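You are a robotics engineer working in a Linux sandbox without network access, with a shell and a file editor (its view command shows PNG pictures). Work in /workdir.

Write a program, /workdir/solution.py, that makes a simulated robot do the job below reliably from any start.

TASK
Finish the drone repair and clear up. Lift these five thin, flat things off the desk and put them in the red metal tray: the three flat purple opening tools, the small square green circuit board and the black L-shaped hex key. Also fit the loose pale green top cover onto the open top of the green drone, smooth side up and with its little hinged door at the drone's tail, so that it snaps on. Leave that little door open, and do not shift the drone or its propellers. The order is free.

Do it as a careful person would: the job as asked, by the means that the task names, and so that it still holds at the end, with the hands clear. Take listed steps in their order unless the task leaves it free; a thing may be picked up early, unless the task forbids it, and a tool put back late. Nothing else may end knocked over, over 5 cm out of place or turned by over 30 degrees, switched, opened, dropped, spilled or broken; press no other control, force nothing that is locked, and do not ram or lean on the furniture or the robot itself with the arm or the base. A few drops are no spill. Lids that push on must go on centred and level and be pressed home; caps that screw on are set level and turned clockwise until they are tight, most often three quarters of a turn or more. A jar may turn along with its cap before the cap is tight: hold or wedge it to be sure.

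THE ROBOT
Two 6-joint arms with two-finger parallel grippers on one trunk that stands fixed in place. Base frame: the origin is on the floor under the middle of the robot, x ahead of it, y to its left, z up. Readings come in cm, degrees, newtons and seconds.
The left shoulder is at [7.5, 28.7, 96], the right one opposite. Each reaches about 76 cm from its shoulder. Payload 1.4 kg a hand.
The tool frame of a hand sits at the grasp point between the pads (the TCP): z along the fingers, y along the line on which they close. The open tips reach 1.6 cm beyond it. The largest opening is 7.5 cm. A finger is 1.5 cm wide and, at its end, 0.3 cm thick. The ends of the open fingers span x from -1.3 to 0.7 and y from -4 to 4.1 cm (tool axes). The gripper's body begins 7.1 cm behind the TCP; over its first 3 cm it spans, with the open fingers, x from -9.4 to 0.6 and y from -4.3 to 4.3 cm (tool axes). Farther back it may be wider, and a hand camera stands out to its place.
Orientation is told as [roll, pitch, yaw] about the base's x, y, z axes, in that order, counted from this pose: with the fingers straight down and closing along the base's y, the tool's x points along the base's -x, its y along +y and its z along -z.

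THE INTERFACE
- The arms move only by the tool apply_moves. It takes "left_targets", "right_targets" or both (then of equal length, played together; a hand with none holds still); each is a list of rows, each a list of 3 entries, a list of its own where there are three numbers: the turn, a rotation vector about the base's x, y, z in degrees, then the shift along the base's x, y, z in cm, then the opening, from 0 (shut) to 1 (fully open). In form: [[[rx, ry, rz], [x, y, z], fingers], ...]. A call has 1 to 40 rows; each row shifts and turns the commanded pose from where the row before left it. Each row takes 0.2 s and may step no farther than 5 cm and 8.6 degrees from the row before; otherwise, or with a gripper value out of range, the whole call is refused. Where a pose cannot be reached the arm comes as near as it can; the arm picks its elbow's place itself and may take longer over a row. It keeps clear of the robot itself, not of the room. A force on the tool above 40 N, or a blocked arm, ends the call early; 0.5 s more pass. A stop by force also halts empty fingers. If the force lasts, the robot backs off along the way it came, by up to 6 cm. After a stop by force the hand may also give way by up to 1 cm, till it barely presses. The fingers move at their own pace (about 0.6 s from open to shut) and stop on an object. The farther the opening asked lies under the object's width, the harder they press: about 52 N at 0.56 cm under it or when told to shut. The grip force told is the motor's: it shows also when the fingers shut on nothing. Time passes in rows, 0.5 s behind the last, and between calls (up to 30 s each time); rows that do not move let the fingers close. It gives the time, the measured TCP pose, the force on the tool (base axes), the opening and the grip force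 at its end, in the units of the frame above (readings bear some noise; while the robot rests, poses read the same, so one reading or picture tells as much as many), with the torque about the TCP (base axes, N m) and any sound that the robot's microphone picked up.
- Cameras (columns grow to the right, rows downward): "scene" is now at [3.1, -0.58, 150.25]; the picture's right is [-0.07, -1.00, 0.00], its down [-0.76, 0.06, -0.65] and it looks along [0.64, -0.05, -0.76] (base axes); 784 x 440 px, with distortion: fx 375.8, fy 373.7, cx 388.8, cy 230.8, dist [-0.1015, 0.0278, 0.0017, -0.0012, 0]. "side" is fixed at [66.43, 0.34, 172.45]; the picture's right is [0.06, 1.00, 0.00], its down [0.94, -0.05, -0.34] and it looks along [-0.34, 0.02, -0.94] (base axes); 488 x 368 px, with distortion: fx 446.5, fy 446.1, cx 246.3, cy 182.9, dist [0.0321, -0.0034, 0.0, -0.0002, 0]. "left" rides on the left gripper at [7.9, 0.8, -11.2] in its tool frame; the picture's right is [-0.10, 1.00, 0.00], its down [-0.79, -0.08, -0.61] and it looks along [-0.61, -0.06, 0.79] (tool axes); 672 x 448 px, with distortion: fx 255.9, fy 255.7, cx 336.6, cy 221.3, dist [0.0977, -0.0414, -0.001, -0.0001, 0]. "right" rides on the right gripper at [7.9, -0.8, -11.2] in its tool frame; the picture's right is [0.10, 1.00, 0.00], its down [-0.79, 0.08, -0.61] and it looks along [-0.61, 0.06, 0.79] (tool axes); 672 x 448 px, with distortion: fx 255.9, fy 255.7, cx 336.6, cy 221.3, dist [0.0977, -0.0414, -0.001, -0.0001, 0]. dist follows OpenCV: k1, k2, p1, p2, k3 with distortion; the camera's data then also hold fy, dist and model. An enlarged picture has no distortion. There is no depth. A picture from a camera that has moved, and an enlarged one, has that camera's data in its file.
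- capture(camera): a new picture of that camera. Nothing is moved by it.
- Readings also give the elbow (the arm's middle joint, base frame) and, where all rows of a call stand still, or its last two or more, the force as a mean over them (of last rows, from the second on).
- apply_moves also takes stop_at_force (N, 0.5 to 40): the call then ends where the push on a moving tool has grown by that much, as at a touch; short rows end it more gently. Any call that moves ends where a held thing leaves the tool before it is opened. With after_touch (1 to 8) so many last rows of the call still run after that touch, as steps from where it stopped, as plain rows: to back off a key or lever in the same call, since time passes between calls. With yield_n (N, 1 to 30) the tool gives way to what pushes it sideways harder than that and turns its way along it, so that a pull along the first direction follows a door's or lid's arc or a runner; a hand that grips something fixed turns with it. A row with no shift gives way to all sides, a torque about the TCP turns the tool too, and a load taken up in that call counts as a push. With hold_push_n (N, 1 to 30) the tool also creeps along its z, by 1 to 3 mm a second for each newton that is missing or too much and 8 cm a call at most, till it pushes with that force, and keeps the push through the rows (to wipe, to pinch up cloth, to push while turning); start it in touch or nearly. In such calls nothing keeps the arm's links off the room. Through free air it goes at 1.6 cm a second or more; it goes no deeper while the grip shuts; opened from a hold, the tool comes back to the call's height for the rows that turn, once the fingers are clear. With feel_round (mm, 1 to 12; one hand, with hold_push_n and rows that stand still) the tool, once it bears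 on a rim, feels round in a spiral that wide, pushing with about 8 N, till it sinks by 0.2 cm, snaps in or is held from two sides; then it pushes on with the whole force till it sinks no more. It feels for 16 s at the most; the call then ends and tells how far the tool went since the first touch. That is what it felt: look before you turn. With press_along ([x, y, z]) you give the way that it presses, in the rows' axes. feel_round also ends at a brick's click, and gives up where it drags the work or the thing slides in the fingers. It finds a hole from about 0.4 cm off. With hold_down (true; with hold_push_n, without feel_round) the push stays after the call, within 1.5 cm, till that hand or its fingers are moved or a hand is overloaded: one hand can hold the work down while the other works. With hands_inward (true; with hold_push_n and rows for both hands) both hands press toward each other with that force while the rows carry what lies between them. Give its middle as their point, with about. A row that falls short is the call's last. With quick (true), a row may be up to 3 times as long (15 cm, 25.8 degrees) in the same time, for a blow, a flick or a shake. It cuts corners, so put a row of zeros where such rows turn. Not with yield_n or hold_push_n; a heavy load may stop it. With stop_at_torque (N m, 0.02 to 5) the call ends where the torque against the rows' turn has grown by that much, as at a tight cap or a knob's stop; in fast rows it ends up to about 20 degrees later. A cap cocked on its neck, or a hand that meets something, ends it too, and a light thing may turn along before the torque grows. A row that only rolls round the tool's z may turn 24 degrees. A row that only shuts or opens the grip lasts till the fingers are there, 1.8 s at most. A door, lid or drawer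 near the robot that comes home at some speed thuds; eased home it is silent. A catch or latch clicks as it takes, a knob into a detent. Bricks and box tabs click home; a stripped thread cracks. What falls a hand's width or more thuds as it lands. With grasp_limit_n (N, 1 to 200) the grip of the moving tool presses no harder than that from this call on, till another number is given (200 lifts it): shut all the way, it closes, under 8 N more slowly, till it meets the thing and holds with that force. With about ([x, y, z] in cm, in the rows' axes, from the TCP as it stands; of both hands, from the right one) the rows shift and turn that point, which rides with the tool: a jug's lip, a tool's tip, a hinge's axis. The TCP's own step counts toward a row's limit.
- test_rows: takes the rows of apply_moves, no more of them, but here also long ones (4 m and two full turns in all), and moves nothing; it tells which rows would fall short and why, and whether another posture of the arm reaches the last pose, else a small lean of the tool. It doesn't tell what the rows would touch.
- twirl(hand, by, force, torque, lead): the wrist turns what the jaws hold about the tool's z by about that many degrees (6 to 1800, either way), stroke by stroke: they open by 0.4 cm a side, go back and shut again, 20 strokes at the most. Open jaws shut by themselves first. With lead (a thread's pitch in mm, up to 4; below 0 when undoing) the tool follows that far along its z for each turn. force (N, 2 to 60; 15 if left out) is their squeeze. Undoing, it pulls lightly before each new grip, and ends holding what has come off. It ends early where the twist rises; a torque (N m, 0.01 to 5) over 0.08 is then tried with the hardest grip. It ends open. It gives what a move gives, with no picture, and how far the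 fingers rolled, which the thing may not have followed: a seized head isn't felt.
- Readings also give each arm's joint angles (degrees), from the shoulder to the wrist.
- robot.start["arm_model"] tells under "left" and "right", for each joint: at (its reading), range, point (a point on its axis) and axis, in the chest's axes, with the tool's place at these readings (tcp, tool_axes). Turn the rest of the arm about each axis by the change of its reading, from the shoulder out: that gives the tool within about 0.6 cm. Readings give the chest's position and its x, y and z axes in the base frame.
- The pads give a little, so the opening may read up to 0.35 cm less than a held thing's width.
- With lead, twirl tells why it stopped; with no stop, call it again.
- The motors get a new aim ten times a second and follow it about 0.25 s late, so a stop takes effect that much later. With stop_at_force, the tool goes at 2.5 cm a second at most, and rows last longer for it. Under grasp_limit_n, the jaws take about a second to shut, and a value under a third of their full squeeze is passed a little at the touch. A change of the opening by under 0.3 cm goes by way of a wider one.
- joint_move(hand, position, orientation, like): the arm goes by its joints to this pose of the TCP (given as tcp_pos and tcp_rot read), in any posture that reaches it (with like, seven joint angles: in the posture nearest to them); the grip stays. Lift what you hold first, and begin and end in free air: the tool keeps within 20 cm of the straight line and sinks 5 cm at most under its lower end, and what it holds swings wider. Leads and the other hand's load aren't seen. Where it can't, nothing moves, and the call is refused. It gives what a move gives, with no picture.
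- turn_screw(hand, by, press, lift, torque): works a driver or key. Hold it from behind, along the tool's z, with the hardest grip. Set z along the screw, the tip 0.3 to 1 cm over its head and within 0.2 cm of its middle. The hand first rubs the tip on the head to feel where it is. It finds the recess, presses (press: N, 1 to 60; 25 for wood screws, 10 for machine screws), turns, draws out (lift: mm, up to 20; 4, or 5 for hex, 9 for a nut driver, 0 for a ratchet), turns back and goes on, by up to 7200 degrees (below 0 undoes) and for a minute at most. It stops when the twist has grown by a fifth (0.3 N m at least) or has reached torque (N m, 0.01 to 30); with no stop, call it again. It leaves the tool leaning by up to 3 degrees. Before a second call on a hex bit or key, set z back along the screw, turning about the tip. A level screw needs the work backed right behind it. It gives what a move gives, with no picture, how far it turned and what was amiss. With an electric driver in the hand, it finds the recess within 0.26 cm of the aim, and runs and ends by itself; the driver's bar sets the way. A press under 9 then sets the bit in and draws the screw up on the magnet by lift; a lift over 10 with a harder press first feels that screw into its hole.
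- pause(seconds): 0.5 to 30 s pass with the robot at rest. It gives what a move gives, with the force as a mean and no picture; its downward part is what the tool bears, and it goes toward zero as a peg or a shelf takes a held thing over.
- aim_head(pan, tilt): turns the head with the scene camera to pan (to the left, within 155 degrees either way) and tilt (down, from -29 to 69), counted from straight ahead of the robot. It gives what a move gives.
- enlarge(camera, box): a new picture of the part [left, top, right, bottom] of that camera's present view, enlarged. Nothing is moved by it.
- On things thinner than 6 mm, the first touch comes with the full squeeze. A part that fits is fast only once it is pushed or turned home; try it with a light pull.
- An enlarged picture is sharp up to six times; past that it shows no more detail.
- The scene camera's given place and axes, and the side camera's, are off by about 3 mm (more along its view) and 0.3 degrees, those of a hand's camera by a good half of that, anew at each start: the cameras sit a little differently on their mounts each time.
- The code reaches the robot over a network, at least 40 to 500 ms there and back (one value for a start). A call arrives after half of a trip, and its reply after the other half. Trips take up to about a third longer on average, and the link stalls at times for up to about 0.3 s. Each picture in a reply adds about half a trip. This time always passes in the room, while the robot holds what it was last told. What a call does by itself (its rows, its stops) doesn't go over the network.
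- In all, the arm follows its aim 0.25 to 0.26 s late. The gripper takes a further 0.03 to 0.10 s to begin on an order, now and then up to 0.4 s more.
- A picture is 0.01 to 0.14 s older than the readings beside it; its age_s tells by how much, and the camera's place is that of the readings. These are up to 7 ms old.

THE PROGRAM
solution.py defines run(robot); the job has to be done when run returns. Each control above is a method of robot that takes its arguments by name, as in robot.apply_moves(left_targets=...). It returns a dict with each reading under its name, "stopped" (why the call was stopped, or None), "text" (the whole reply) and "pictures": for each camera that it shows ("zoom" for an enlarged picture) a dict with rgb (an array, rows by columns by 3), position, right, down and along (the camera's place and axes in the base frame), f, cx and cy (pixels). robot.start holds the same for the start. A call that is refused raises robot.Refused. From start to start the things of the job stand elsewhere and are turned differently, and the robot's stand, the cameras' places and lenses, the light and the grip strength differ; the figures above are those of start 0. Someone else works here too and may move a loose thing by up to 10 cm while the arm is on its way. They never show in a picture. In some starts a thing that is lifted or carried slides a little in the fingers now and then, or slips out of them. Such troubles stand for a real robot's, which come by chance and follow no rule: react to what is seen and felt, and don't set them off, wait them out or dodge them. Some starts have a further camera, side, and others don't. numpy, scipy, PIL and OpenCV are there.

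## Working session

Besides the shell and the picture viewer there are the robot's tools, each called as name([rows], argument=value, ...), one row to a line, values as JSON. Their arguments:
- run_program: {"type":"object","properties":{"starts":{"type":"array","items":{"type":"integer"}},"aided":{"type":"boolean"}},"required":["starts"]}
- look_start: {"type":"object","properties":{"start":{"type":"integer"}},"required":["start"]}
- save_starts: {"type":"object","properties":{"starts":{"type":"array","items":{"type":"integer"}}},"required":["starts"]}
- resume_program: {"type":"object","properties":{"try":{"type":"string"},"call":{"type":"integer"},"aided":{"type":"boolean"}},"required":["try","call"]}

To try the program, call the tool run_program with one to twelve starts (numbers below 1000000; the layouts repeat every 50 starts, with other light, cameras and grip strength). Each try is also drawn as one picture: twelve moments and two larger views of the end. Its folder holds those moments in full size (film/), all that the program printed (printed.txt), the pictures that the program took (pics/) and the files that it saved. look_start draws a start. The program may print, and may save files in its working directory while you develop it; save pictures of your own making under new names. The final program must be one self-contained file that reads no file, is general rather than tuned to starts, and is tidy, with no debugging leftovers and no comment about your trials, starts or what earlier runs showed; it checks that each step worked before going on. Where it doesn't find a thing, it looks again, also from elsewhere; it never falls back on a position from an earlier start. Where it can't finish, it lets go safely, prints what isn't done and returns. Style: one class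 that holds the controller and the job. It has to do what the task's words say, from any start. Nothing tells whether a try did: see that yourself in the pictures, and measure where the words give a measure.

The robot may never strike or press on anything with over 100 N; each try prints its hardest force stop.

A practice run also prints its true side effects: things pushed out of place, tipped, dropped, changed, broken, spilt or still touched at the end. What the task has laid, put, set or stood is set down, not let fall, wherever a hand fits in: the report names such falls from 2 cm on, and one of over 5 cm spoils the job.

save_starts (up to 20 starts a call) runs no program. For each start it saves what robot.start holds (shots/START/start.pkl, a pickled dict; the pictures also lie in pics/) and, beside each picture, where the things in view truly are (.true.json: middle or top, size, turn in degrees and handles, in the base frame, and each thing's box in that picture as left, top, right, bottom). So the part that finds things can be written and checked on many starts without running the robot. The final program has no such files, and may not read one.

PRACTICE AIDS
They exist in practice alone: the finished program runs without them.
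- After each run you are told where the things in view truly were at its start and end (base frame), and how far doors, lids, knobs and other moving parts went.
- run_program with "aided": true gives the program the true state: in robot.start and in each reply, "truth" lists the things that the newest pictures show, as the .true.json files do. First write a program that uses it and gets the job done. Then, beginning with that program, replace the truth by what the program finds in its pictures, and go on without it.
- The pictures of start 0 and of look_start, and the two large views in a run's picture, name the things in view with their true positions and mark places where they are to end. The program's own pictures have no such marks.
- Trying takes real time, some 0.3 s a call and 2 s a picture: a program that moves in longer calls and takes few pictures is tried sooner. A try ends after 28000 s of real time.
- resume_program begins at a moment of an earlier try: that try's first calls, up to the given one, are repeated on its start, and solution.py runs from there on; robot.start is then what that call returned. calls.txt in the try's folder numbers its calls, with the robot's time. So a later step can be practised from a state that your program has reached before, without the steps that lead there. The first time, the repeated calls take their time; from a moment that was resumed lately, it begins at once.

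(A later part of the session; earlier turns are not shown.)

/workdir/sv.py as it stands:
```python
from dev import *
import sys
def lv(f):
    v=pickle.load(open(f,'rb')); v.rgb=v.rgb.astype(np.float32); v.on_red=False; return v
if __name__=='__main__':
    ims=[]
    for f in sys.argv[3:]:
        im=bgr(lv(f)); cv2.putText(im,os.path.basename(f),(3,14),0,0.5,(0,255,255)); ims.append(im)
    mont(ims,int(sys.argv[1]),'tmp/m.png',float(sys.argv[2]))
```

```bash
cd /workdir && sed -n 1,400p src/g_job.py
```

```text
# ---------------------------------------------------------------- the job

PLAY = np.array([0.23, 0.8, 0.45, 0.27, 0.26, 0.33])       # how far friction lets each joint trail
PARK = {"left": pose((20, 47, 100), DOWN), "right": pose((20, -47, 100), DOWN)}
OTHER = {"left": "right", "right": "left"}
SEAT = pose((0.91, -0.06, 3.33), euler("xyz", (-1.2, -2.4, -0.2)))     # of the cover on the drone
NEAR_SEAT = 0.9                                            # from farther off, pressing would only jam it
TRIES = 8


class DroneRepair:
    """Drives the two arms and does the job. A step that fails raises RuntimeError and is tried anew."""

    def __init__(self, robot):
        self.robot = robot
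        self.setbacks = (RuntimeError, ValueError, cv2.error, robot.Refused)   # of a step, a fit or a call
        self.state = robot.start
        self.models = {hand: make_arm(robot.start, hand) for hand in PARK}     # as the readings have them
        self.arms = dict(self.models)                          # as the cameras have them
        self.sightings = {hand: [] for hand in PARK}
        self.error = {hand: np.zeros(6) for hand in PARK}      # what the arms above leave unexplained
        self.lag = {hand: np.zeros(6) for hand in PARK}        # commanded less read joint angles
        self.gain = dict.fromkeys(PARK, 1.0)                   # of the hands' cameras
        self.opening = {hand: FULL_OPENING for hand in PARK}
        self.held = None                                       # hand, name, width, and hold: its pose in the tool frame
        self.chart = self.edge = self.clutter = self.drone = self.tray = None
        self.loose = {}                                        # poses of the things still to move
        self.glimpses = {}                                     # where those that are not found may have been seen
        self.homes = {}                                        # where each last lay on the desk
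        self.holds = {name: [] for name in THINGS}             # how the hands have taken hold of each so far
        self.last_touched = None                               # the thing to look for first if it is not seen
        self.stowed = {}                                       # poses in the tray's frame
        self.snapped = False                                   # the cover was heard to snap on
        self.seated = False                                    # and was seen in its place
        self.presses_left = 0                                  # before the cover is taken off and laid on anew
        self.failures = dict.fromkeys(THINGS, 0)

    def note(self, *a):
        pass

    # ------------------------------------------------------------ moving

    def ask(self, control, **arguments):
        reply = getattr(self.robot, control)(**arguments)
        for sound in re.findall("snap|pop", str(reply.get("heard"))):
            self.snapped = sound == "snap"
        return reply

    def reading(self, hand):
        return pose(self.state[hand + "_tcp_pos"], euler("xyz", self.state[hand + "_tcp_rot"]) @ DOWN)

    def joints(self, hand):
        model = self.models[hand]
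        return solve(model, self.reading(hand), np.array(self.state[hand + "_joint angles"])[model.used], -30)[0][0]

    def tool(self, hand):
        return nudged(forward(self.arms[hand], self.joints(hand))[0][0], self.error[hand])

    def width(self, hand):
        return self.state[hand + "_grip_width"]

    def send(self, hand, poses, **options):
        """Shift the commanded pose by the steps between some poses."""
        rows = []
        for before, after in zip(poses, poses[1:]):
            step = difference(after, before)
            count = max(1, int(np.ceil(max(np.linalg.norm(step[:3]) / 4.9, np.linalg.norm(step[3:]) / 8.4))))
            shift, turn = (step / count).reshape(2, 3).tolist()
            rows += [[turn, shift, self.opening[hand] / FULL_OPENING]] * count
        for first in range(0, len(rows), 40):
            self.state = self.ask("apply_moves", **{hand + "_targets": rows[first:first + 40]}, **options)
            if self.state["stopped"]:
                self.lag[hand] = np.zeros(6)
                if "left the tool" in self.state["stopped"]:
                    self.held = None
                raise RuntimeError(f"the {hand} arm {self.state['stopped']}")

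    def follow(self, hand, path, touch=False):
        """Run through rows of joint angles, leading each joint by as much as it trails."""
        start, lag = self.joints(hand), self.lag[hand]
        commands, reached = [start + lag], start
        for joints in path:
            moving = np.abs(joints - reached) > 0.06
            lag = np.where(moving, np.sign(joints - reached) * PLAY, lag)
            reached = np.where(moving, joints, reached)
            commands.append(reached + lag)
        self.send(hand, forward(self.models[hand], np.array(commands))[0])
        end = self.joints(hand)
        trailing = commands[-1] - end
        free = np.where(np.abs(end - start) > 3 * PLAY, lag, trailing.clip(-1.3 * PLAY, 1.3 * PLAY))
        self.lag[hand] = trailing if touch else free

    def route_to(self, hand, goal, pace):
        return route(self.arms[hand], self.joints(hand), nudged(goal, -self.error[hand]), pace)

    def line(self, hand, goal, pace=2.5, touch=False):
        self.follow(hand, self.route_to(hand, goal, pace), touch)
        if np.linalg.norm(difference(goal, self.tool(hand))[:3]) > 3:
            raise RuntimeError(f"the {hand} hand has fallen short")

    def settle(self, hand, goal, tolerance=0.1):
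        for _ in range(3):
            self.line(hand, goal, 1.0)
            if distance(goal, self.tool(hand)) < tolerance:
                break

    def lower(self, hand, goal, height):
        """Line up over a pose, then sink to a height above it."""
        above = raised(goal, max(self.tool(hand)[2, 3] - goal[2, 3], height))
        if np.linalg.norm(difference(above, self.tool(hand))) > 0.3:
            self.line(hand, above)
        self.settle(hand, raised(goal, height), 0.15)

    def touch_down(self, hand, goal):
        """Set the fingertips firmly on what is there, by aiming below it; less so where the arm is short and stiff."""
        reach = np.linalg.norm((goal[:3, 3] - self.arms[hand].points[0])[:2])
        self.line(hand, raised(goal, -np.interp(reach, (24, 44), (0.6, 1.3))), 0.5, touch=True)

    def shove(self, hand, shift):
        """Shift the command itself, for a hand that bears on something and does not follow freely."""
        command = pose(shift) @ forward(self.models[hand], self.joints(hand) + self.lag[hand])[0][0]
        self.send(hand, [pose(share * shift) for share in np.linspace(0, 1, 3 + int(1.5 * np.linalg.norm(shift)))])
        self.lag[hand] = solve(self.models[hand], command, self.joints(hand), -30)[0][0] - self.joints(hand)

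    def drag(self, hand, shift):
        """Move along the desk, keeping up the push on it. Gives how far the hand went."""
        start, done = self.tool(hand)[:3, 3], np.zeros(3)
        for _ in range(3):
            if (shift - done) @ shift > 0.4 * np.linalg.norm(shift):
                self.shove(hand, shift - done)
                done = (self.tool(hand)[:3, 3] - start) * (1, 1, 0)
        return done

    def rise(self, hand, height):
        self.line(hand, raised(self.tool(hand), height), 1.5)

    def safe_way(self, hand, goal, opening=0, gently=False):
        """A hand's poses on its way to a goal, each just high enough for what is there; the drone gets a wide berth."""
        points = gripper_points(self.width(hand), max(self.width(hand), opening))
        if self.held:
            points = np.r_[points, apply(self.held.hold, THINGS[self.held.name].body)]
        margin, drone_margin = (0.6, 0.7) if gently else (1.1, 2.2)
        ceiling = np.max([*ceilings(self.relief(), [margin]), *ceilings(drone_relief(self.drone), [drone_margin])], 0)
        tools = forward(self.arms[hand], self.route_to(hand, goal, 1.0))[0]
        tools = np.array([nudged(tool, self.error[hand]) for tool in tools])
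        tools[:, 2, 3] += lifts_needed([ceiling.clip(DESK + 1.5)], tools, points)[0]
        return tools

    def travel(self, hand, goal, opening=None, gently=False):
        """Move to a pose, or as far above it as is safe."""
        self.get_bearings(hand)
        self.park(OTHER[hand])
        opening = opening or self.opening[hand]
        level = self.safe_way(hand, goal, opening, gently)[:, 2, 3].max()
        for _ in range(2):
            if level > self.tool(hand)[2, 3] + 0.3:
                self.rise(hand, level - self.tool(hand)[2, 3])
        if level > self.tool(hand)[2, 3] + 0.9:
            raise RuntimeError(f"the {hand} hand does not get high enough")
        self.opening[hand] = opening
        self.line(hand, raised(goal, max(0, level - goal[2, 3])), 1.0 if gently else 2.5 if self.held else 3.5)

    def carry(self, hand, goal):
        """Travel with a thing, keeping it low over the desk for as long as nothing is in its way."""
        way = self.safe_way(hand, goal)
        low = way[np.maximum.accumulate(way[:, 2, 3]) < way[0, 2, 3] + 1]
        if len(low) > 3:
            self.travel(hand, low[-2])
            self.note('low', self.tool(hand) @ self.held.hold)
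        self.travel(hand, goal)

    def get_bearings(self, hand):
        """Before a hand first comes near anything, it learns from high up where it truly is."""
        for inward, outward in ((14, 0.5), (8, 0.7), (8, 0.3)):
            if not self.sightings[hand]:
                self.park(OTHER[hand])
                point = np.array([self.edge + inward, outward * PARK[hand][1, 3], DESK + 11])
                self.line(hand, over(self.arms[hand], point), 3.5)
                self.look(hand)
        if not self.sightings[hand]:
            raise RuntimeError(f"the {hand} camera does not recognise the desk")

    def park(self, hand):
        if distance(PARK[hand], self.tool(hand)) > 8:
            if self.tool(hand)[2, 3] < DESK + 9:
                self.rise(hand, DESK + 9.5 - self.tool(hand)[2, 3])
            self.opening[hand] = FULL_OPENING
            self.line(hand, PARK[hand], 4)

    def grip(self, hand, opening, **options):
        self.opening[hand] = float(np.clip(opening, 0, FULL_OPENING))
        self.send(hand, [np.eye(4)] * 2, **options)

    # ------------------------------------------------------------ looking

    def picture(self, camera):
        return make_view(self.ask("capture", camera=camera)["pictures"][camera])

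    def survey(self):
        """Map the desk with the head camera."""
        for hand in PARK:
            self.park(hand)
        self.state = self.ask("aim_head", pan=0, tilt=58)
        whole, tiles = self.picture("scene"), []
        for span, middle in product(((25, 48), (46, 72)), (-41, -14, 14, 41)):
            pixels = project(whole, [(x, middle + side, DESK) for x in span for side in (-15, 15)])
            pixels = pixels.clip(0, whole.rgb.shape[1::-1])
            box = [int(value) for value in (*pixels.min(0), *pixels.max(0))]
            tiles.append(make_view(self.ask("enlarge", camera="scene", box=box)["pictures"]["zoom"]))
        self.chart = make_chart(tiles)
        self.edge, self.clutter = study_desk(self.chart)
        depths = MAP_CORNER[0] - MAP_CELL * np.arange(MAP_SHAPE[0]) - self.edge
        self.chart.hidden[(depths < -3) | (depths > 31)] = 1   # off the desk, or out of reach

    def look(self, hand):
        """Take a picture with a hand, and learn from it where the hand truly is."""
        for stride in (32, 20):
            view = self.picture(hand)
            mount = inverse(self.reading(hand)) @ view.pose
            view.pose = self.tool(hand) @ mount
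            found = locate(view, self.chart, stride)
            if found:
                view.pose, self.gain[hand] = found
                tool, joints = view.pose @ inverse(mount), self.joints(hand)
                self.sightings[hand].append((joints, tool))
                self.arms[hand] = calibrated(self.models[hand], self.sightings[hand])
                self.error[hand] = difference(tool, forward(self.arms[hand], joints)[0][0])
                break
            self.note('UNLOCATED', stride)
            self.state = self.ask("pause", seconds=1)
        view.rgb *= self.gain[hand]
        return hiding(view, gripper_solids(self.tool(hand), self.width(hand)))

    def without_others(self, view, name, colour=None):
        """The view with the other things, or those of one colour, blanked out, so that none is taken for this one."""
        places = {**self.loose, **{other: self.tray @ place for other, place in self.stowed.items()}}
        return hiding(view, [apply(raised(place, height), THINGS[other].body * 1.05) for other, place in places.items()
                             if other != name and colour in (None, THINGS[other].colour) for height in (0, 0.4)])

    def spot(self, hand, name):
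        """Find a loose thing afresh with the hand that hovers over it. Gives how far off it was."""
        view, expected = outside_tray(self.without_others(self.look(hand), name), self.tray), self.loose[name]
        if np.mean(sample(np.float32(view.hidden), project(view, apply(expected, THINGS[name].body))) == 0) < 0.35:
            self.note('spot hidden', name)
            return 0                                           # hidden from here; the last sighting stands
        place, score = fit_thing(name, view, expected)
        if score < 0.7:
            other = find_thing(name, view, expected[:3, 3], 17, expected[2, 3] - DESK)
            place, score = other if other[1] > max(score + 0.1, 0.7) else (place, score)
        self.note('spot', name, score, place)
        if score < 0.55:
            raise RuntimeError(f"the {name} is no longer where it was")
        self.loose[name] = place
        return np.linalg.norm(apply(place, THINGS[name].body) - apply(expected, THINGS[name].body), axis=1).max()

    def check_hold(self):
        """Look at the thing in the hand, and note how it lies in the fingers."""
        held = self.held
        view, tool = self.look(held.hand), self.tool(held.hand)
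        if self.width(held.hand) < max(0.12, held.width - 0.7):
            raise RuntimeError(f"the {held.name} has slipped")
        alone = view if held.name == "cover" else self.without_others(view, held.name)
        place, score = fit_thing(held.name, alone, tool @ held.hold)
        if score < 0.5:
            slips = [pose((along, 0, 0), euler("y", droop)) for along in (-0.8, 0, 0.8) for droop in (-10, 0, 10)]
            fits = [fit_thing(held.name, alone, tool @ slip @ held.hold) for slip in slips]
            place, score = better((place, score), *[fit for fit in fits if fit[1] > score + 0.2])
        self.note('hold', held.name, score, inverse(tool @ held.hold) @ place)
        hold = inverse(tool) @ place
        if held.name != "cover":
            held.hold = hold if score > 0.6 else held.hold
        elif score > 0.4:                                      # the drone's rim behind it can mislead a single look
            held.seen = [hold] + [earlier for earlier in held.seen[:2] if distance(earlier, hold) < 0.5]
            held.hold = median_pose(held.seen)
        else:
            raise RuntimeError("the cover is not seen in the fingers")
        return view

    def missing(self):
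        return [name for name in THINGS if name not in self.stowed and not (name == "cover" and self.seated)]

    def find_on_desk(self, name, view, centres, radius):
        """The best match for a thing outside the tray; the cover may also lie on the drone."""
        view = self.without_others(outside_tray(view, self.tray), name)
        if name == "cover":
            place, score = find_cover(view, self.drone[:3, 3], 14, SEAT[2, 3]) if self.holds[name] else (None, 0)
            fit = place, 1.3 * score                           # its edge shows less against the drone
        else:
            view, fit = hiding(view, [apply(self.drone, slab((-6, 7), (-3, 3), (1, 3.5), 2))]), (None, 0)
        for centre in centres:
            if fit[1] < 0.8:
                fit = better(fit, find_thing(name, view, centre, radius))
        if name == "cover" and self.holds[name] and fit[1] < 0.55:
            fit = better(fit, find_cover(view, centres[0], radius, 2, fit_fallen_cover))
        return fit

    def take_stock(self):
        """Find the tray, the drone and whatever is still to be moved; once nothing is, look for all five again."""
        self.survey()
        self.tray = self.find_large("tray", find_tray, "right", 0)
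        if self.holds["cover"]:                                # by now it may hide the drone's rim
            self.drone = better((self.drone, 0.55), find_drone(self.chart, (47, 15), 32))[0]
        else:
            self.drone = self.find_large("drone", find_drone, "left", 15)
        self.loose, self.glimpses = {}, {}
        areas = {name: [(49, 22), (49, -24)][::1 if name == "cover" else -1] for name in self.missing() or self.stowed}
        fits = {name: self.find_on_desk(name, self.chart, areas[name], 33) for name in areas}
        for name in sorted(fits, key=lambda name: -fits[name][1]):
            place, score = fits[name]
            if score and any(np.linalg.norm((place - other)[:2, 3]) < 4 for other in self.loose.values()):
                place, score = self.find_on_desk(name, self.chart, areas[name], 33)
            self.note('stock', name, score, place)
            if score > (0.75 if name in self.stowed else THINGS[name].sure):
                self.loose[name] = place
                self.stowed.pop(name, None)
            elif score > 0.3 and place[0, 3] < self.edge + 25 and abs(place[1, 3]) < 45:
                self.glimpses[name] = [place[:3, 3]]

    def find_large(self, name, finder, hand, middle):
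        """Find the tray or the drone on the map or, failing that, with a hand high above the desk."""
        place, score = finder(self.chart, (47, middle), 32)
        for point in (place[:3, 3], (42, middle, DESK), (52, middle, DESK)):
            if score < 0.55:
                self.get_bearings(hand)
                self.line(hand, over(self.arms[hand], np.add(point, (-5, 0, 11))), 3.5)
                place, score = finder(self.look(hand), point, 20)
        self.note('stock', name, score, place)
        if score < 0.55:
            raise RuntimeError(f"the {name} is not in sight")
        self.park(hand)
        return place

    def search(self, name):
        """Look with the hands for a thing that the head saw only in part or not at all."""
        tray = self.tray[:3, 3]
        points = [tray] * bool(self.holds[name]) + self.glimpses.get(name, []) + [tray + (7, 0, 0)]
        points += [np.array([self.edge + 13, y, DESK]) for y in (-20, 20, -38, 38, 0)]
        for point, turn in product(points, (0, -70, 70)):
            hand = "right" if point[1] < 10 else "left"
            goal = over(self.arms[hand], point + (0, 0, 7), turn)
            if not solve(self.arms[hand], goal)[1][0]:
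                continue
            self.travel(hand, goal, FULL_OPENING)
            view = self.look(hand)
            place, score = self.find_on_desk(name, view, [point], 18)
            self.note('search', name, score, place)
            if score > THINGS[name].sure:
                self.loose[name] = place
                return
            if name != "cover" and self.holds[name] and self.search_tray(name, view):
                return
        raise RuntimeError(f"the {name} is nowhere to be seen")

    def search_tray(self, name, view):
        """Whether a thing is in the tray, beside those known to be there."""
        tray, score = follow_tray(view, self.tray)
        if score < 0.4:
            return False
        self.tray = tray
        for other, place in self.stowed.items():
            place, score = fit_thing(other, inside_tray(view, self.tray), self.tray @ place)
            if score > 0.5:
                self.stowed[other] = inverse(self.tray) @ place
        return self.seen_in_tray(name, self.without_others(view, name, THINGS[name].colour))

    def seen_in_tray(self, name, view, expected=None):
        """Whether the view shows a thing in the tray; if so, it counts as stowed."""
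        view, level = inside_tray(view, self.tray), TRAY_FLOOR + self.pile().max() / 2
        place, score = (None, 0) if expected is None else fit_thing(name, view, laid_flat(expected, DESK + level))
        if score < 0.5:
            place, score = better((place, score), find_thing(name, view, self.tray[:3, 3], 9, level))
        self.note('in tray', name, score, place if expected is None else inverse(expected) @ place)
        if score > (0.62 if expected is None else 0.35) and in_tray(self.tray, place[:3, 3]):
            self.stowed[name] = inverse(self.tray) @ place
        return name in self.stowed

    def relief(self, without=None, body=True):
        """The heights of all that stands on the desk."""
        things = [relief_of(apply(raised(place, THINGS[name].height), THINGS[name].body * (1, 1, 0.4)), 0.3)
                  for name, place in self.loose.items() if name != without]
        walls = relief_of(tray_walls(self.tray), 0.2)
        return np.max([self.clutter, drone_relief(self.drone, body), walls, *things], 0)

    def pile(self):
        """The heights of what lies in the tray."""
        pile = np.zeros_like(self.clutter)
        for name, place in self.stowed.items():
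            body = apply(self.tray @ place, THINGS[name].body)
            body[:, 2] = DESK + pile[cells_of(body)].max() + THINGS[name].height
            pile = np.maximum(pile, relief_of(body, 0.4))
        return pile

    # ------------------------------------------------------------ picking up

    def pinches(self, hand, name, place):
        levels = ceilings(self.relief(name, body=on_desk(place)))
        return pinch_options(name, place, self.arms[hand], levels, self.edge, self.holds[name])
```

```bash
cd /workdir && sed -n 400,780p src/g_job.py
```

```text
    def plan_for_tray(self, hand, name, place):
        """The pinch that also lets the thing be laid in the tray most easily."""
        options, best = self.pinches(hand, name, place), SimpleNamespace(total=np.inf)
        if not options:
            return None
        levels, pile, berths = ceilings(self.relief(name)), self.pile(), berths_in(self.tray, self.arms[hand], step=1.2)
        for option in options[:30]:
            if option.cost + 1.5 > best.total:
                break
            cost, end = best_berth(name, option.hold, option.width, berths, self.tray, levels, pile)
            if option.cost + cost < best.total:
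                best = changed(option, end=end, total=option.cost + cost)
        return best if best.total < np.inf else None

    def plan_for_drone(self, hand, name, place, turns=(30, -30, 60, -60)):
        """The pinch that also lets the cover be set on the drone most easily, or else be laid down turned."""
        options, arm = self.pinches(hand, name, place), self.arms[hand]
        hemmed_in = tightness(ceilings(self.relief(name)), [place], THINGS[name].body)[0] > MARGIN_COSTS[2]
        if not options or on_desk(place) and hemmed_in:
            return None
        levels = ceilings(self.relief(name, body=False))
        points = gripper_points(options[0].width, options[0].width + RELEASE)

        def cheapest(goals):
            choices = [(option, goal @ inverse(option.hold), option.cost + cost)
                       for goal, cost in goals for option in options]
            ends = np.array([end for _, end, _ in choices])
            costs = strain(arm, ends) + 2 * tightness(levels, ends, points) + [cost for _, _, cost in choices]
            option, end, _ = choices[costs.argmin()]
            return changed(option, end=end, total=costs.min()) if costs.min() < np.inf else None

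        if not on_desk(place):
            return cheapest([(self.homes[name], 0)])
        seats = [(self.drone @ SEAT @ pose((0, 0, 0.045 * abs(roll)), euler("x", roll)), (roll / 1.4) ** 2)
                 for roll in (0, 2.5, -2.5, 5, -5)]           # a slight lean lengthens the reach
        plan = cheapest(seats)
        for turned in (place @ flat_pose(0, 0, turn, 0) for turn in turns):
            if not plan and self.plan_for_drone(hand, name, turned, ()):
                plan = cheapest([(turned, 0)])
        return plan

    def plan_slide(self, hand, name, planner):
        """The slide after which the thing is most easily pinched; failing that, one that brings it some way out."""
        place, ranked = self.loose[name], []
        for slide in slide_options(name, place, self.arms[hand], self.relief(name), self.edge, self.holds[name],
                                   slide_headings(name, place, self.drone)):
            pinches = self.pinches(hand, name, pose(slide.shift) @ place)
            cost = slide.cost + 0.15 * np.linalg.norm(slide.shift) - slide.gain
            ranked.append((cost + min([pinch.cost for pinch in pinches] + [10]), bool(pinches), slide))
        ranked.sort(key=lambda entry: entry[0])
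        freeing = (slide for _, free, slide in ranked if free and planner(hand, name, pose(slide.shift) @ place))
        return next(chain(freeing, (slide for _, _, slide in ranked if slide.gain > 1)), None)

    def plan(self, name):
        """How to pinch a thing or, where it is hemmed in, how to slide it; with the nearer hand if that can."""
        place, planner = self.loose[name], self.plan_for_drone if name == "cover" else self.plan_for_tray
        for hand in ("left", "right") if name == "cover" or place[1, 3] > 20 else ("right", "left"):
            self.get_bearings(hand)
            plan = planner(hand, name, place) or on_desk(place) and self.plan_slide(hand, name, planner)
            if plan:
                self.note('plan', name, hand, plan)
                return changed(plan, hand=hand, place=place)
        raise RuntimeError(f"there is no way to get at the {name}")

    def aim(self, name, plan):
        """The plan's tool pose, moved in the desk's plane to where the thing is now seen."""
        moved = self.loose[name] @ inverse(plan.place)
        goal = apply(moved, plan.tool[:3, 3] - (0, 0, TIP))
        return pose((*goal[:2], plan.tool[2, 3]), euler("z", yaw_of(moved)) @ plan.tool[:3, :3])

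    def fetch(self, name):
        """Pick a thing up, first drawing it into the open if need be. Gives the plan that was used."""
        for _ in range(8):
            plan = self.plan(name)
            hand = plan.hand
            self.travel(hand, raised(plan.tool, HOVER), FULL_OPENING)
            if self.spot(hand, name) > 0.8:
                continue
            self.grip(hand, plan.opening)
            self.lower(hand, self.aim(name, plan), 2.0)
            if self.spot(hand, name) > 0.8:
                self.rise(hand, HOVER - 2.0)
                continue
            goal = self.aim(name, plan)
            self.holds[name].append(plan.hold)
            self.last_touched = name
            if on_desk(self.loose[name]):
                self.homes[name] = laid_flat(self.loose[name], DESK)
            self.settle(hand, raised(goal, 1.0))
            if plan.shift is None:
                self.pinch(name, plan, goal)
                return plan
            self.slide(name, plan, goal)
        raise RuntimeError(f"the {name} could not be brought within the fingers")

    def slide(self, name, plan, goal):
        hand, shift = plan.hand, plan.shift
        if plan.cage:                                          # barely on the desk, whose friction would twist the hand
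            self.line(hand, raised(goal, -0.2), 0.5, touch=True)
            self.grip(hand, plan.cage)
            self.line(hand, pose(shift) @ raised(goal, -0.2), 0.5, touch=True)
            self.grip(hand, plan.opening)
        else:
            self.touch_down(hand, goal)
            shift = self.drag(hand, shift)
        self.loose[name] = pose(shift) @ self.loose[name]
        self.withdraw(hand, HOVER)
        self.spot(hand, name)
        if name == "cover":
            self.inspect_drone(hand)

    def pinch(self, name, plan, goal):
        hand = plan.hand
        if on_desk(self.loose[name]):
            self.touch_down(hand, goal)
        else:                                                  # any lower, the fingers would catch the drone too
            self.line(hand, raised(goal, 0.25), 0.5, touch=True)
        self.note('touch', name, self.tool(hand), 'F', self.state[hand + '_force'])
        self.grip(hand, 0, grasp_limit_n=25)
        self.note('shut', name, self.width(hand), self.tool(hand), 'F', self.state[hand + '_force'])
        if not max(0.12, plan.width - 0.7) < self.width(hand) < plan.width + 0.35:
            self.grip(hand, plan.opening)
            raise RuntimeError(f"the fingers missed the {name}")
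        if name == "cover" and self.snapped:
            self.grip(hand, plan.opening)
            raise RuntimeError("the cover has snapped on under the fingers")
        hold = plan.hold.copy()                                # the fingers centre and align what they close on
        hold[[0, 2], 3] = (inverse(self.tool(hand)) @ self.aim(name, plan) @ hold)[[0, 2], 3]
        place = self.loose.pop(name)
        self.held = SimpleNamespace(hand=hand, name=name, width=plan.width, hold=hold, seen=[])
        self.check_hold()
        if not on_desk(place):
            self.lift_off_drone()
        inward = 3 * (place[0, 3] < self.edge + 4)             # away from the desk's edge
        self.travel(hand, pose((inward, 0, 1.8)) @ self.tool(hand))
        self.check_hold()

    def release(self):
        hand, self.held = self.held.hand, None
        self.grip(hand, self.width(hand) + RELEASE)
        self.withdraw(hand, HOVER)

    def withdraw(self, hand, height):
        """Rise, and open the fingers where they have room."""
        self.rise(hand, height)
        self.travel(hand, self.tool(hand), FULL_OPENING)

    def put_back(self):
        """Lay the thing in the hand where it last lay on the desk."""
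        hand, name = self.held.hand, self.held.name
        if self.width(hand) > 0.12 and not (name == "cover" and self.snapped):
            goal = self.homes[name] @ inverse(self.held.hold)
            self.travel(hand, raised(goal, 2))
            self.look(hand)
            self.lower(hand, goal, 0.2)
            self.loose[name] = self.homes[name]
        self.release()

    # ------------------------------------------------------------ the tray

    def stow(self, name):
        plan = self.fetch(name)
        hand = plan.hand
        self.carry(hand, self.short_of_drone(hand, raised(plan.end, 2.5)))
        self.check_tray()
        berths = berths_in(self.tray, self.arms[hand], heading_of(plan.end, 90) - 90 + np.array([-8, 0, 8]), 0.6)
        levels = ceilings(self.relief())
        cost, goal = best_berth(name, self.held.hold, plan.width, berths, self.tray, levels, self.pile())
        self.note('berth', cost, goal)
        if cost == np.inf:
            raise RuntimeError(f"the {name} does not fit into the tray as it is held")
        self.travel(hand, raised(goal, 2.0), gently=True)
        self.note('gently', self.tool(hand) @ self.held.hold)
        self.lower(hand, goal, 2.0)
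        self.check_tray()
        self.lower(hand, goal, 0.2)
        place = self.tool(hand) @ self.held.hold
        self.release()
        if not self.seen_in_tray(name, self.look(hand), place):
            raise RuntimeError(f"the {name} is not seen in the tray")

    def short_of_drone(self, hand, goal):
        """A place to stop at or before a pose, to which a thing can be carried low instead of over the propellers."""
        away = (self.tray - self.drone)[:3, 3] * (1, 1, 0)
        stops = [(gap, pose(gap * away / np.linalg.norm(away)) @ goal) for gap in (0, 1.5, 3, 4.5, 6)]
        stops = [(gap, stop) for gap, stop in stops if not gap or solve(self.arms[hand], stop)[1][0]]
        return min(stops, key=lambda entry: self.safe_way(hand, entry[1])[:, 2, 3].max() + 0.1 * entry[0])[1]

    def check_tray(self):
        tray, score = follow_tray(self.check_hold(), self.tray)
        self.note('tray', score, inverse(self.tray) @ tray)
        if score < 0.4:
            raise RuntimeError("the tray is no longer where it was")
        self.tray = tray

    # ------------------------------------------------------------ the cover

    def fit_cover(self):
        if self.holds["cover"] and not self.snapped:
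            self.examine_cover("left")
        if not on_desk(self.loose["cover"]):
            near = distance(self.drone @ SEAT, self.loose["cover"]) < NEAR_SEAT
            if (near or self.snapped) and self.press_cover("left"):
                return
            self.fetch("cover")
            self.put_back()
        self.inspect_drone("left")
        plan = self.fetch("cover")
        if on_desk(plan.end @ plan.hold):                      # it lay the wrong way for the drone
            self.homes["cover"] = plan.end @ plan.hold
            self.put_back()
            plan = self.fetch("cover")
        hand, seat = plan.hand, plan.end @ plan.hold
        if on_desk(seat):
            raise RuntimeError("the cover cannot be brought to the drone as it is held")
        self.presses_left = 2
        self.travel(hand, raised(seat @ inverse(self.held.hold), 3))
        self.check_drone()
        self.lower(hand, seat @ inverse(self.held.hold), 1.6)
        self.check_drone()
        self.creep(hand, seat @ inverse(self.held.hold))
        if self.tool(hand)[2, 2] < -0.95:                      # slanting fingers would shove the drone along
            self.push_home(hand, 0.8)
        self.release()
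        if not self.press_cover(hand):
            raise RuntimeError("the cover has not snapped on")

    def examine_cover(self, hand):
        """Find how the cover has come to lie."""
        above = apply(raised(self.loose["cover"], HOVER + 2), (-1, 0, 0))
        self.travel(hand, over(self.arms[hand], above), FULL_OPENING)
        place, score = fit_fallen_cover([self.chart, self.look(hand)], self.loose["cover"])
        self.note('examined', score, place, inverse(self.drone @ SEAT) @ place)
        if score < 0.35:
            raise RuntimeError("the cover is no longer where it was")
        self.loose["cover"] = place

    def look_past_cover(self):
        view = self.check_hold()
        return hiding(view, [apply(self.tool(self.held.hand) @ self.held.hold, THINGS["cover"].body)])

    def check_drone(self):
        shown = arms_shown(self.look_past_cover(), self.drone)
        self.note('arms', shown)
        if shown < 0.4:
            raise RuntimeError("the drone is no longer where it was")

    def lift_off_drone(self):
        """Raise the cover a little, and let go again if the fingers have caught the drone too."""
        hand = self.held.hand
        start = self.tool(hand)
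        self.rise(hand, 1.2)
        view = self.look_past_cover()
        self.note('lifted', arms_shown(view, raised(self.drone, 1.2)), arms_shown(view, self.drone))
        if arms_shown(view, self.drone) < min(0.85, 2 * arms_shown(view, raised(self.drone, 1.2))):
            self.creep(hand, start)
            self.release()
            raise RuntimeError("the drone came up with its cover")

    def creep(self, hand, goal):
        """Sink to a pose in small steps, steering all the while; a joint that had to turn back would stick."""
        self.line(hand, raised(goal, 1.0), 0.5)
        for _ in range(12):
            *aside, below = (goal - self.tool(hand))[:3, 3]
            centred = np.linalg.norm(aside) < 0.15
            if self.snapped or below > (-0.15 if centred else 0.1):
                break
            sinking = 0.2 if centred or below < -0.6 else 0.05
            self.shove(hand, np.r_[np.clip(0.6 * np.array(aside), -0.2, 0.2), -sinking])

    def inspect_drone(self, hand):
        self.travel(hand, over(self.arms[hand], self.drone[:3, 3] + (0, 0, 9)), FULL_OPENING)
        drone, score = fit_drone([self.look(hand)], self.drone, NEARLY_LEVEL)
        self.note('drone', score, drone)
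        if score < 0.5:
            raise RuntimeError("the drone is no longer where it was")
        self.drone = drone

    def push_home(self, hand, depth, shift=None):
        """Push down little by little until the cover snaps, by so much at the most; and rub it along, if told to."""
        start = self.tool(hand)[:3, 3]
        for _ in range(round(depth / 0.2)):
            rest = np.zeros(3) if shift is None else (start + shift - self.tool(hand)[:3, 3]) * (1, 1, 0)
            if not self.snapped:
                self.shove(hand, np.clip(0.7 * rest, -0.25, 0.25) - (0, 0, 0.2))
                self.note('down', self.snapped, (self.tool(hand)[:3, 3] - start) @ self.drone[:3, :3])

    def press_cover(self, hand):
        """Whether the cover is fast in its seat; if it only lies there, it is first pressed home from above."""
        seat, middle = self.drone @ SEAT, (-0.3, 0, 1.2)
        self.travel(hand, over(self.arms[hand], apply(raised(seat, HOVER - 1), middle)))
        place = self.cover_on_drone(hand)
        while not self.snapped and self.presses_left and distance(seat, place) < NEAR_SEAT:
            self.presses_left -= 1
            shift = (apply(seat, middle) - apply(place, middle)) * (1, 1, 0)
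            self.grip(hand, 1.5)
            self.lower(hand, over(self.arms[hand], apply(seat, middle) - shift), 0.5)
            self.push_home(hand, 0.8)
            self.push_home(hand, 1.6, shift)
            self.withdraw(hand, HOVER - 1)
            place = self.cover_on_drone(hand)
        self.seated = self.snapped and distance(seat, place) < 1.2
        return self.seated

    def cover_on_drone(self, hand):
        """Where the cover is seen to lie on the drone."""
        view, seat = self.look(hand), self.drone @ SEAT
        place, score = better(*[fit_cover([view], seat @ pose(shift), NEARLY_LEVEL)
                                for shift in ((0, 0, 0), (0.5, 0, 0), (-0.5, 0, 0), (0, 0.5, 0), (0, -0.5, 0))])
        self.note('seated', score, self.snapped, inverse(seat) @ place)
        if score < 0.35:
            raise RuntimeError("the cover is not seen on the drone")
        return place

    # ------------------------------------------------------------ the whole job

    def next_thing(self):
        """A thing that has slipped is sought at once. Next come those in the open, to make room for the others."""
        def difficulty(name):
            if name not in self.loose:
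                return -1 if name == self.last_touched else self.failures[name] // 2, 3
            if name == "cover":
                return self.failures[name] // 2, 2
            return self.failures[name] // 2, int(not self.pinches("right", name, self.loose[name]))

        return min((name for name in self.missing() if self.failures[name] < TRIES), key=difficulty, default=None)

    def work(self):
        """Deal with one thing after another."""
        while name := self.next_thing():
            self.failures[name] += 1
            if name not in self.loose:
                self.failures[name] += 2
                self.last_touched = None
                self.search(name)
            if name == "cover":
                self.fit_cover()
            elif name in self.loose:
                self.stow(name)
            self.loose.pop(name, None)

    def clear_hands(self):
        """Let go safely of whatever is held, and take both hands out of the way."""
        for _ in range(3):
            try:
                if self.held:
                    self.put_back()
                for hand in PARK:
                    self.park(hand)
                return
            except self.setbacks as setback:
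                print("Setback:", setback)

    def run(self):
        for _ in range(3 * TRIES):
            try:
                self.take_stock()
                if not self.next_thing():
                    break
                self.work()
            except self.setbacks as setback:
                print("Setback:", setback)
                self.note('SETBACK', setback)
            finally:
                self.clear_hands()
        for name in self.missing():
            print(f"Not done: the {name} is not", "on the drone." if name == "cover" else "in the tray.")
        if not self.missing():
            print("Done: the five things are in the tray and the cover is on the drone.")


def run(robot):
    DroneRepair(robot).run()
```

```bash
cd /workdir && cat t22.py | head -40; python3 t22.py 2 1.0 runs/053_start134 38 39 40 41 && grep -l "SLIDE" runs/0[3-5]*/log.txt | while read f; do grep -H "plan cover.*SLIDE" $f | cut -c1-140; done
```

```text
# looks with tray and drone drawn where they are believed to be: t22.py cols scale run n...
from sv import *
import sys
ims=[]
for n in sys.argv[4:]:
    v=lv(f'runs/{sys.argv[3]}/l{int(n):02d}.v'); im=bgr(255*(v.rgb/255).clip(0,1)**0.8)
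    dots(im,v,apply(v.tray,trace(TRAY_RIM,0.6)[0]),(255,255,0)); dots(im,v,apply(v.drone,trace(DRONE_RIM+DRONE_ARMS+DRONE_BLADES,0.6)[0]),(0,0,255))
    if v.held: dots(im,v,apply(v.tool@v.held['hold'],THINGS[v.held['name']].body),(0,255,255))
    cv2.putText(im,n,(3,24),0,0.9,(0,255,255),2); ims.append(im)
mont(ims,int(sys.argv[1]),'tmp/m.png',float(sys.argv[2]))Traceback (most recent call last):
  File "/workdir/t22.py", line 6, in <module>
    v=lv(f'runs/{sys.argv[3]}/l{int(n):02d}.v'); im=bgr(255*(v.rgb/255).clip(0,1)**0.8)
  File "/workdir/sv.py", line 4, in lv
    v=pickle.load(open(f,'rb')); v.rgb=v.rgb.astype(np.float32); v.on_red=False; return v
                  ~~~~^^^^^^^^
FileNotFoundError: [Errno 2] No such file or directory: 'runs/runs/053_start134/l38.v'
```

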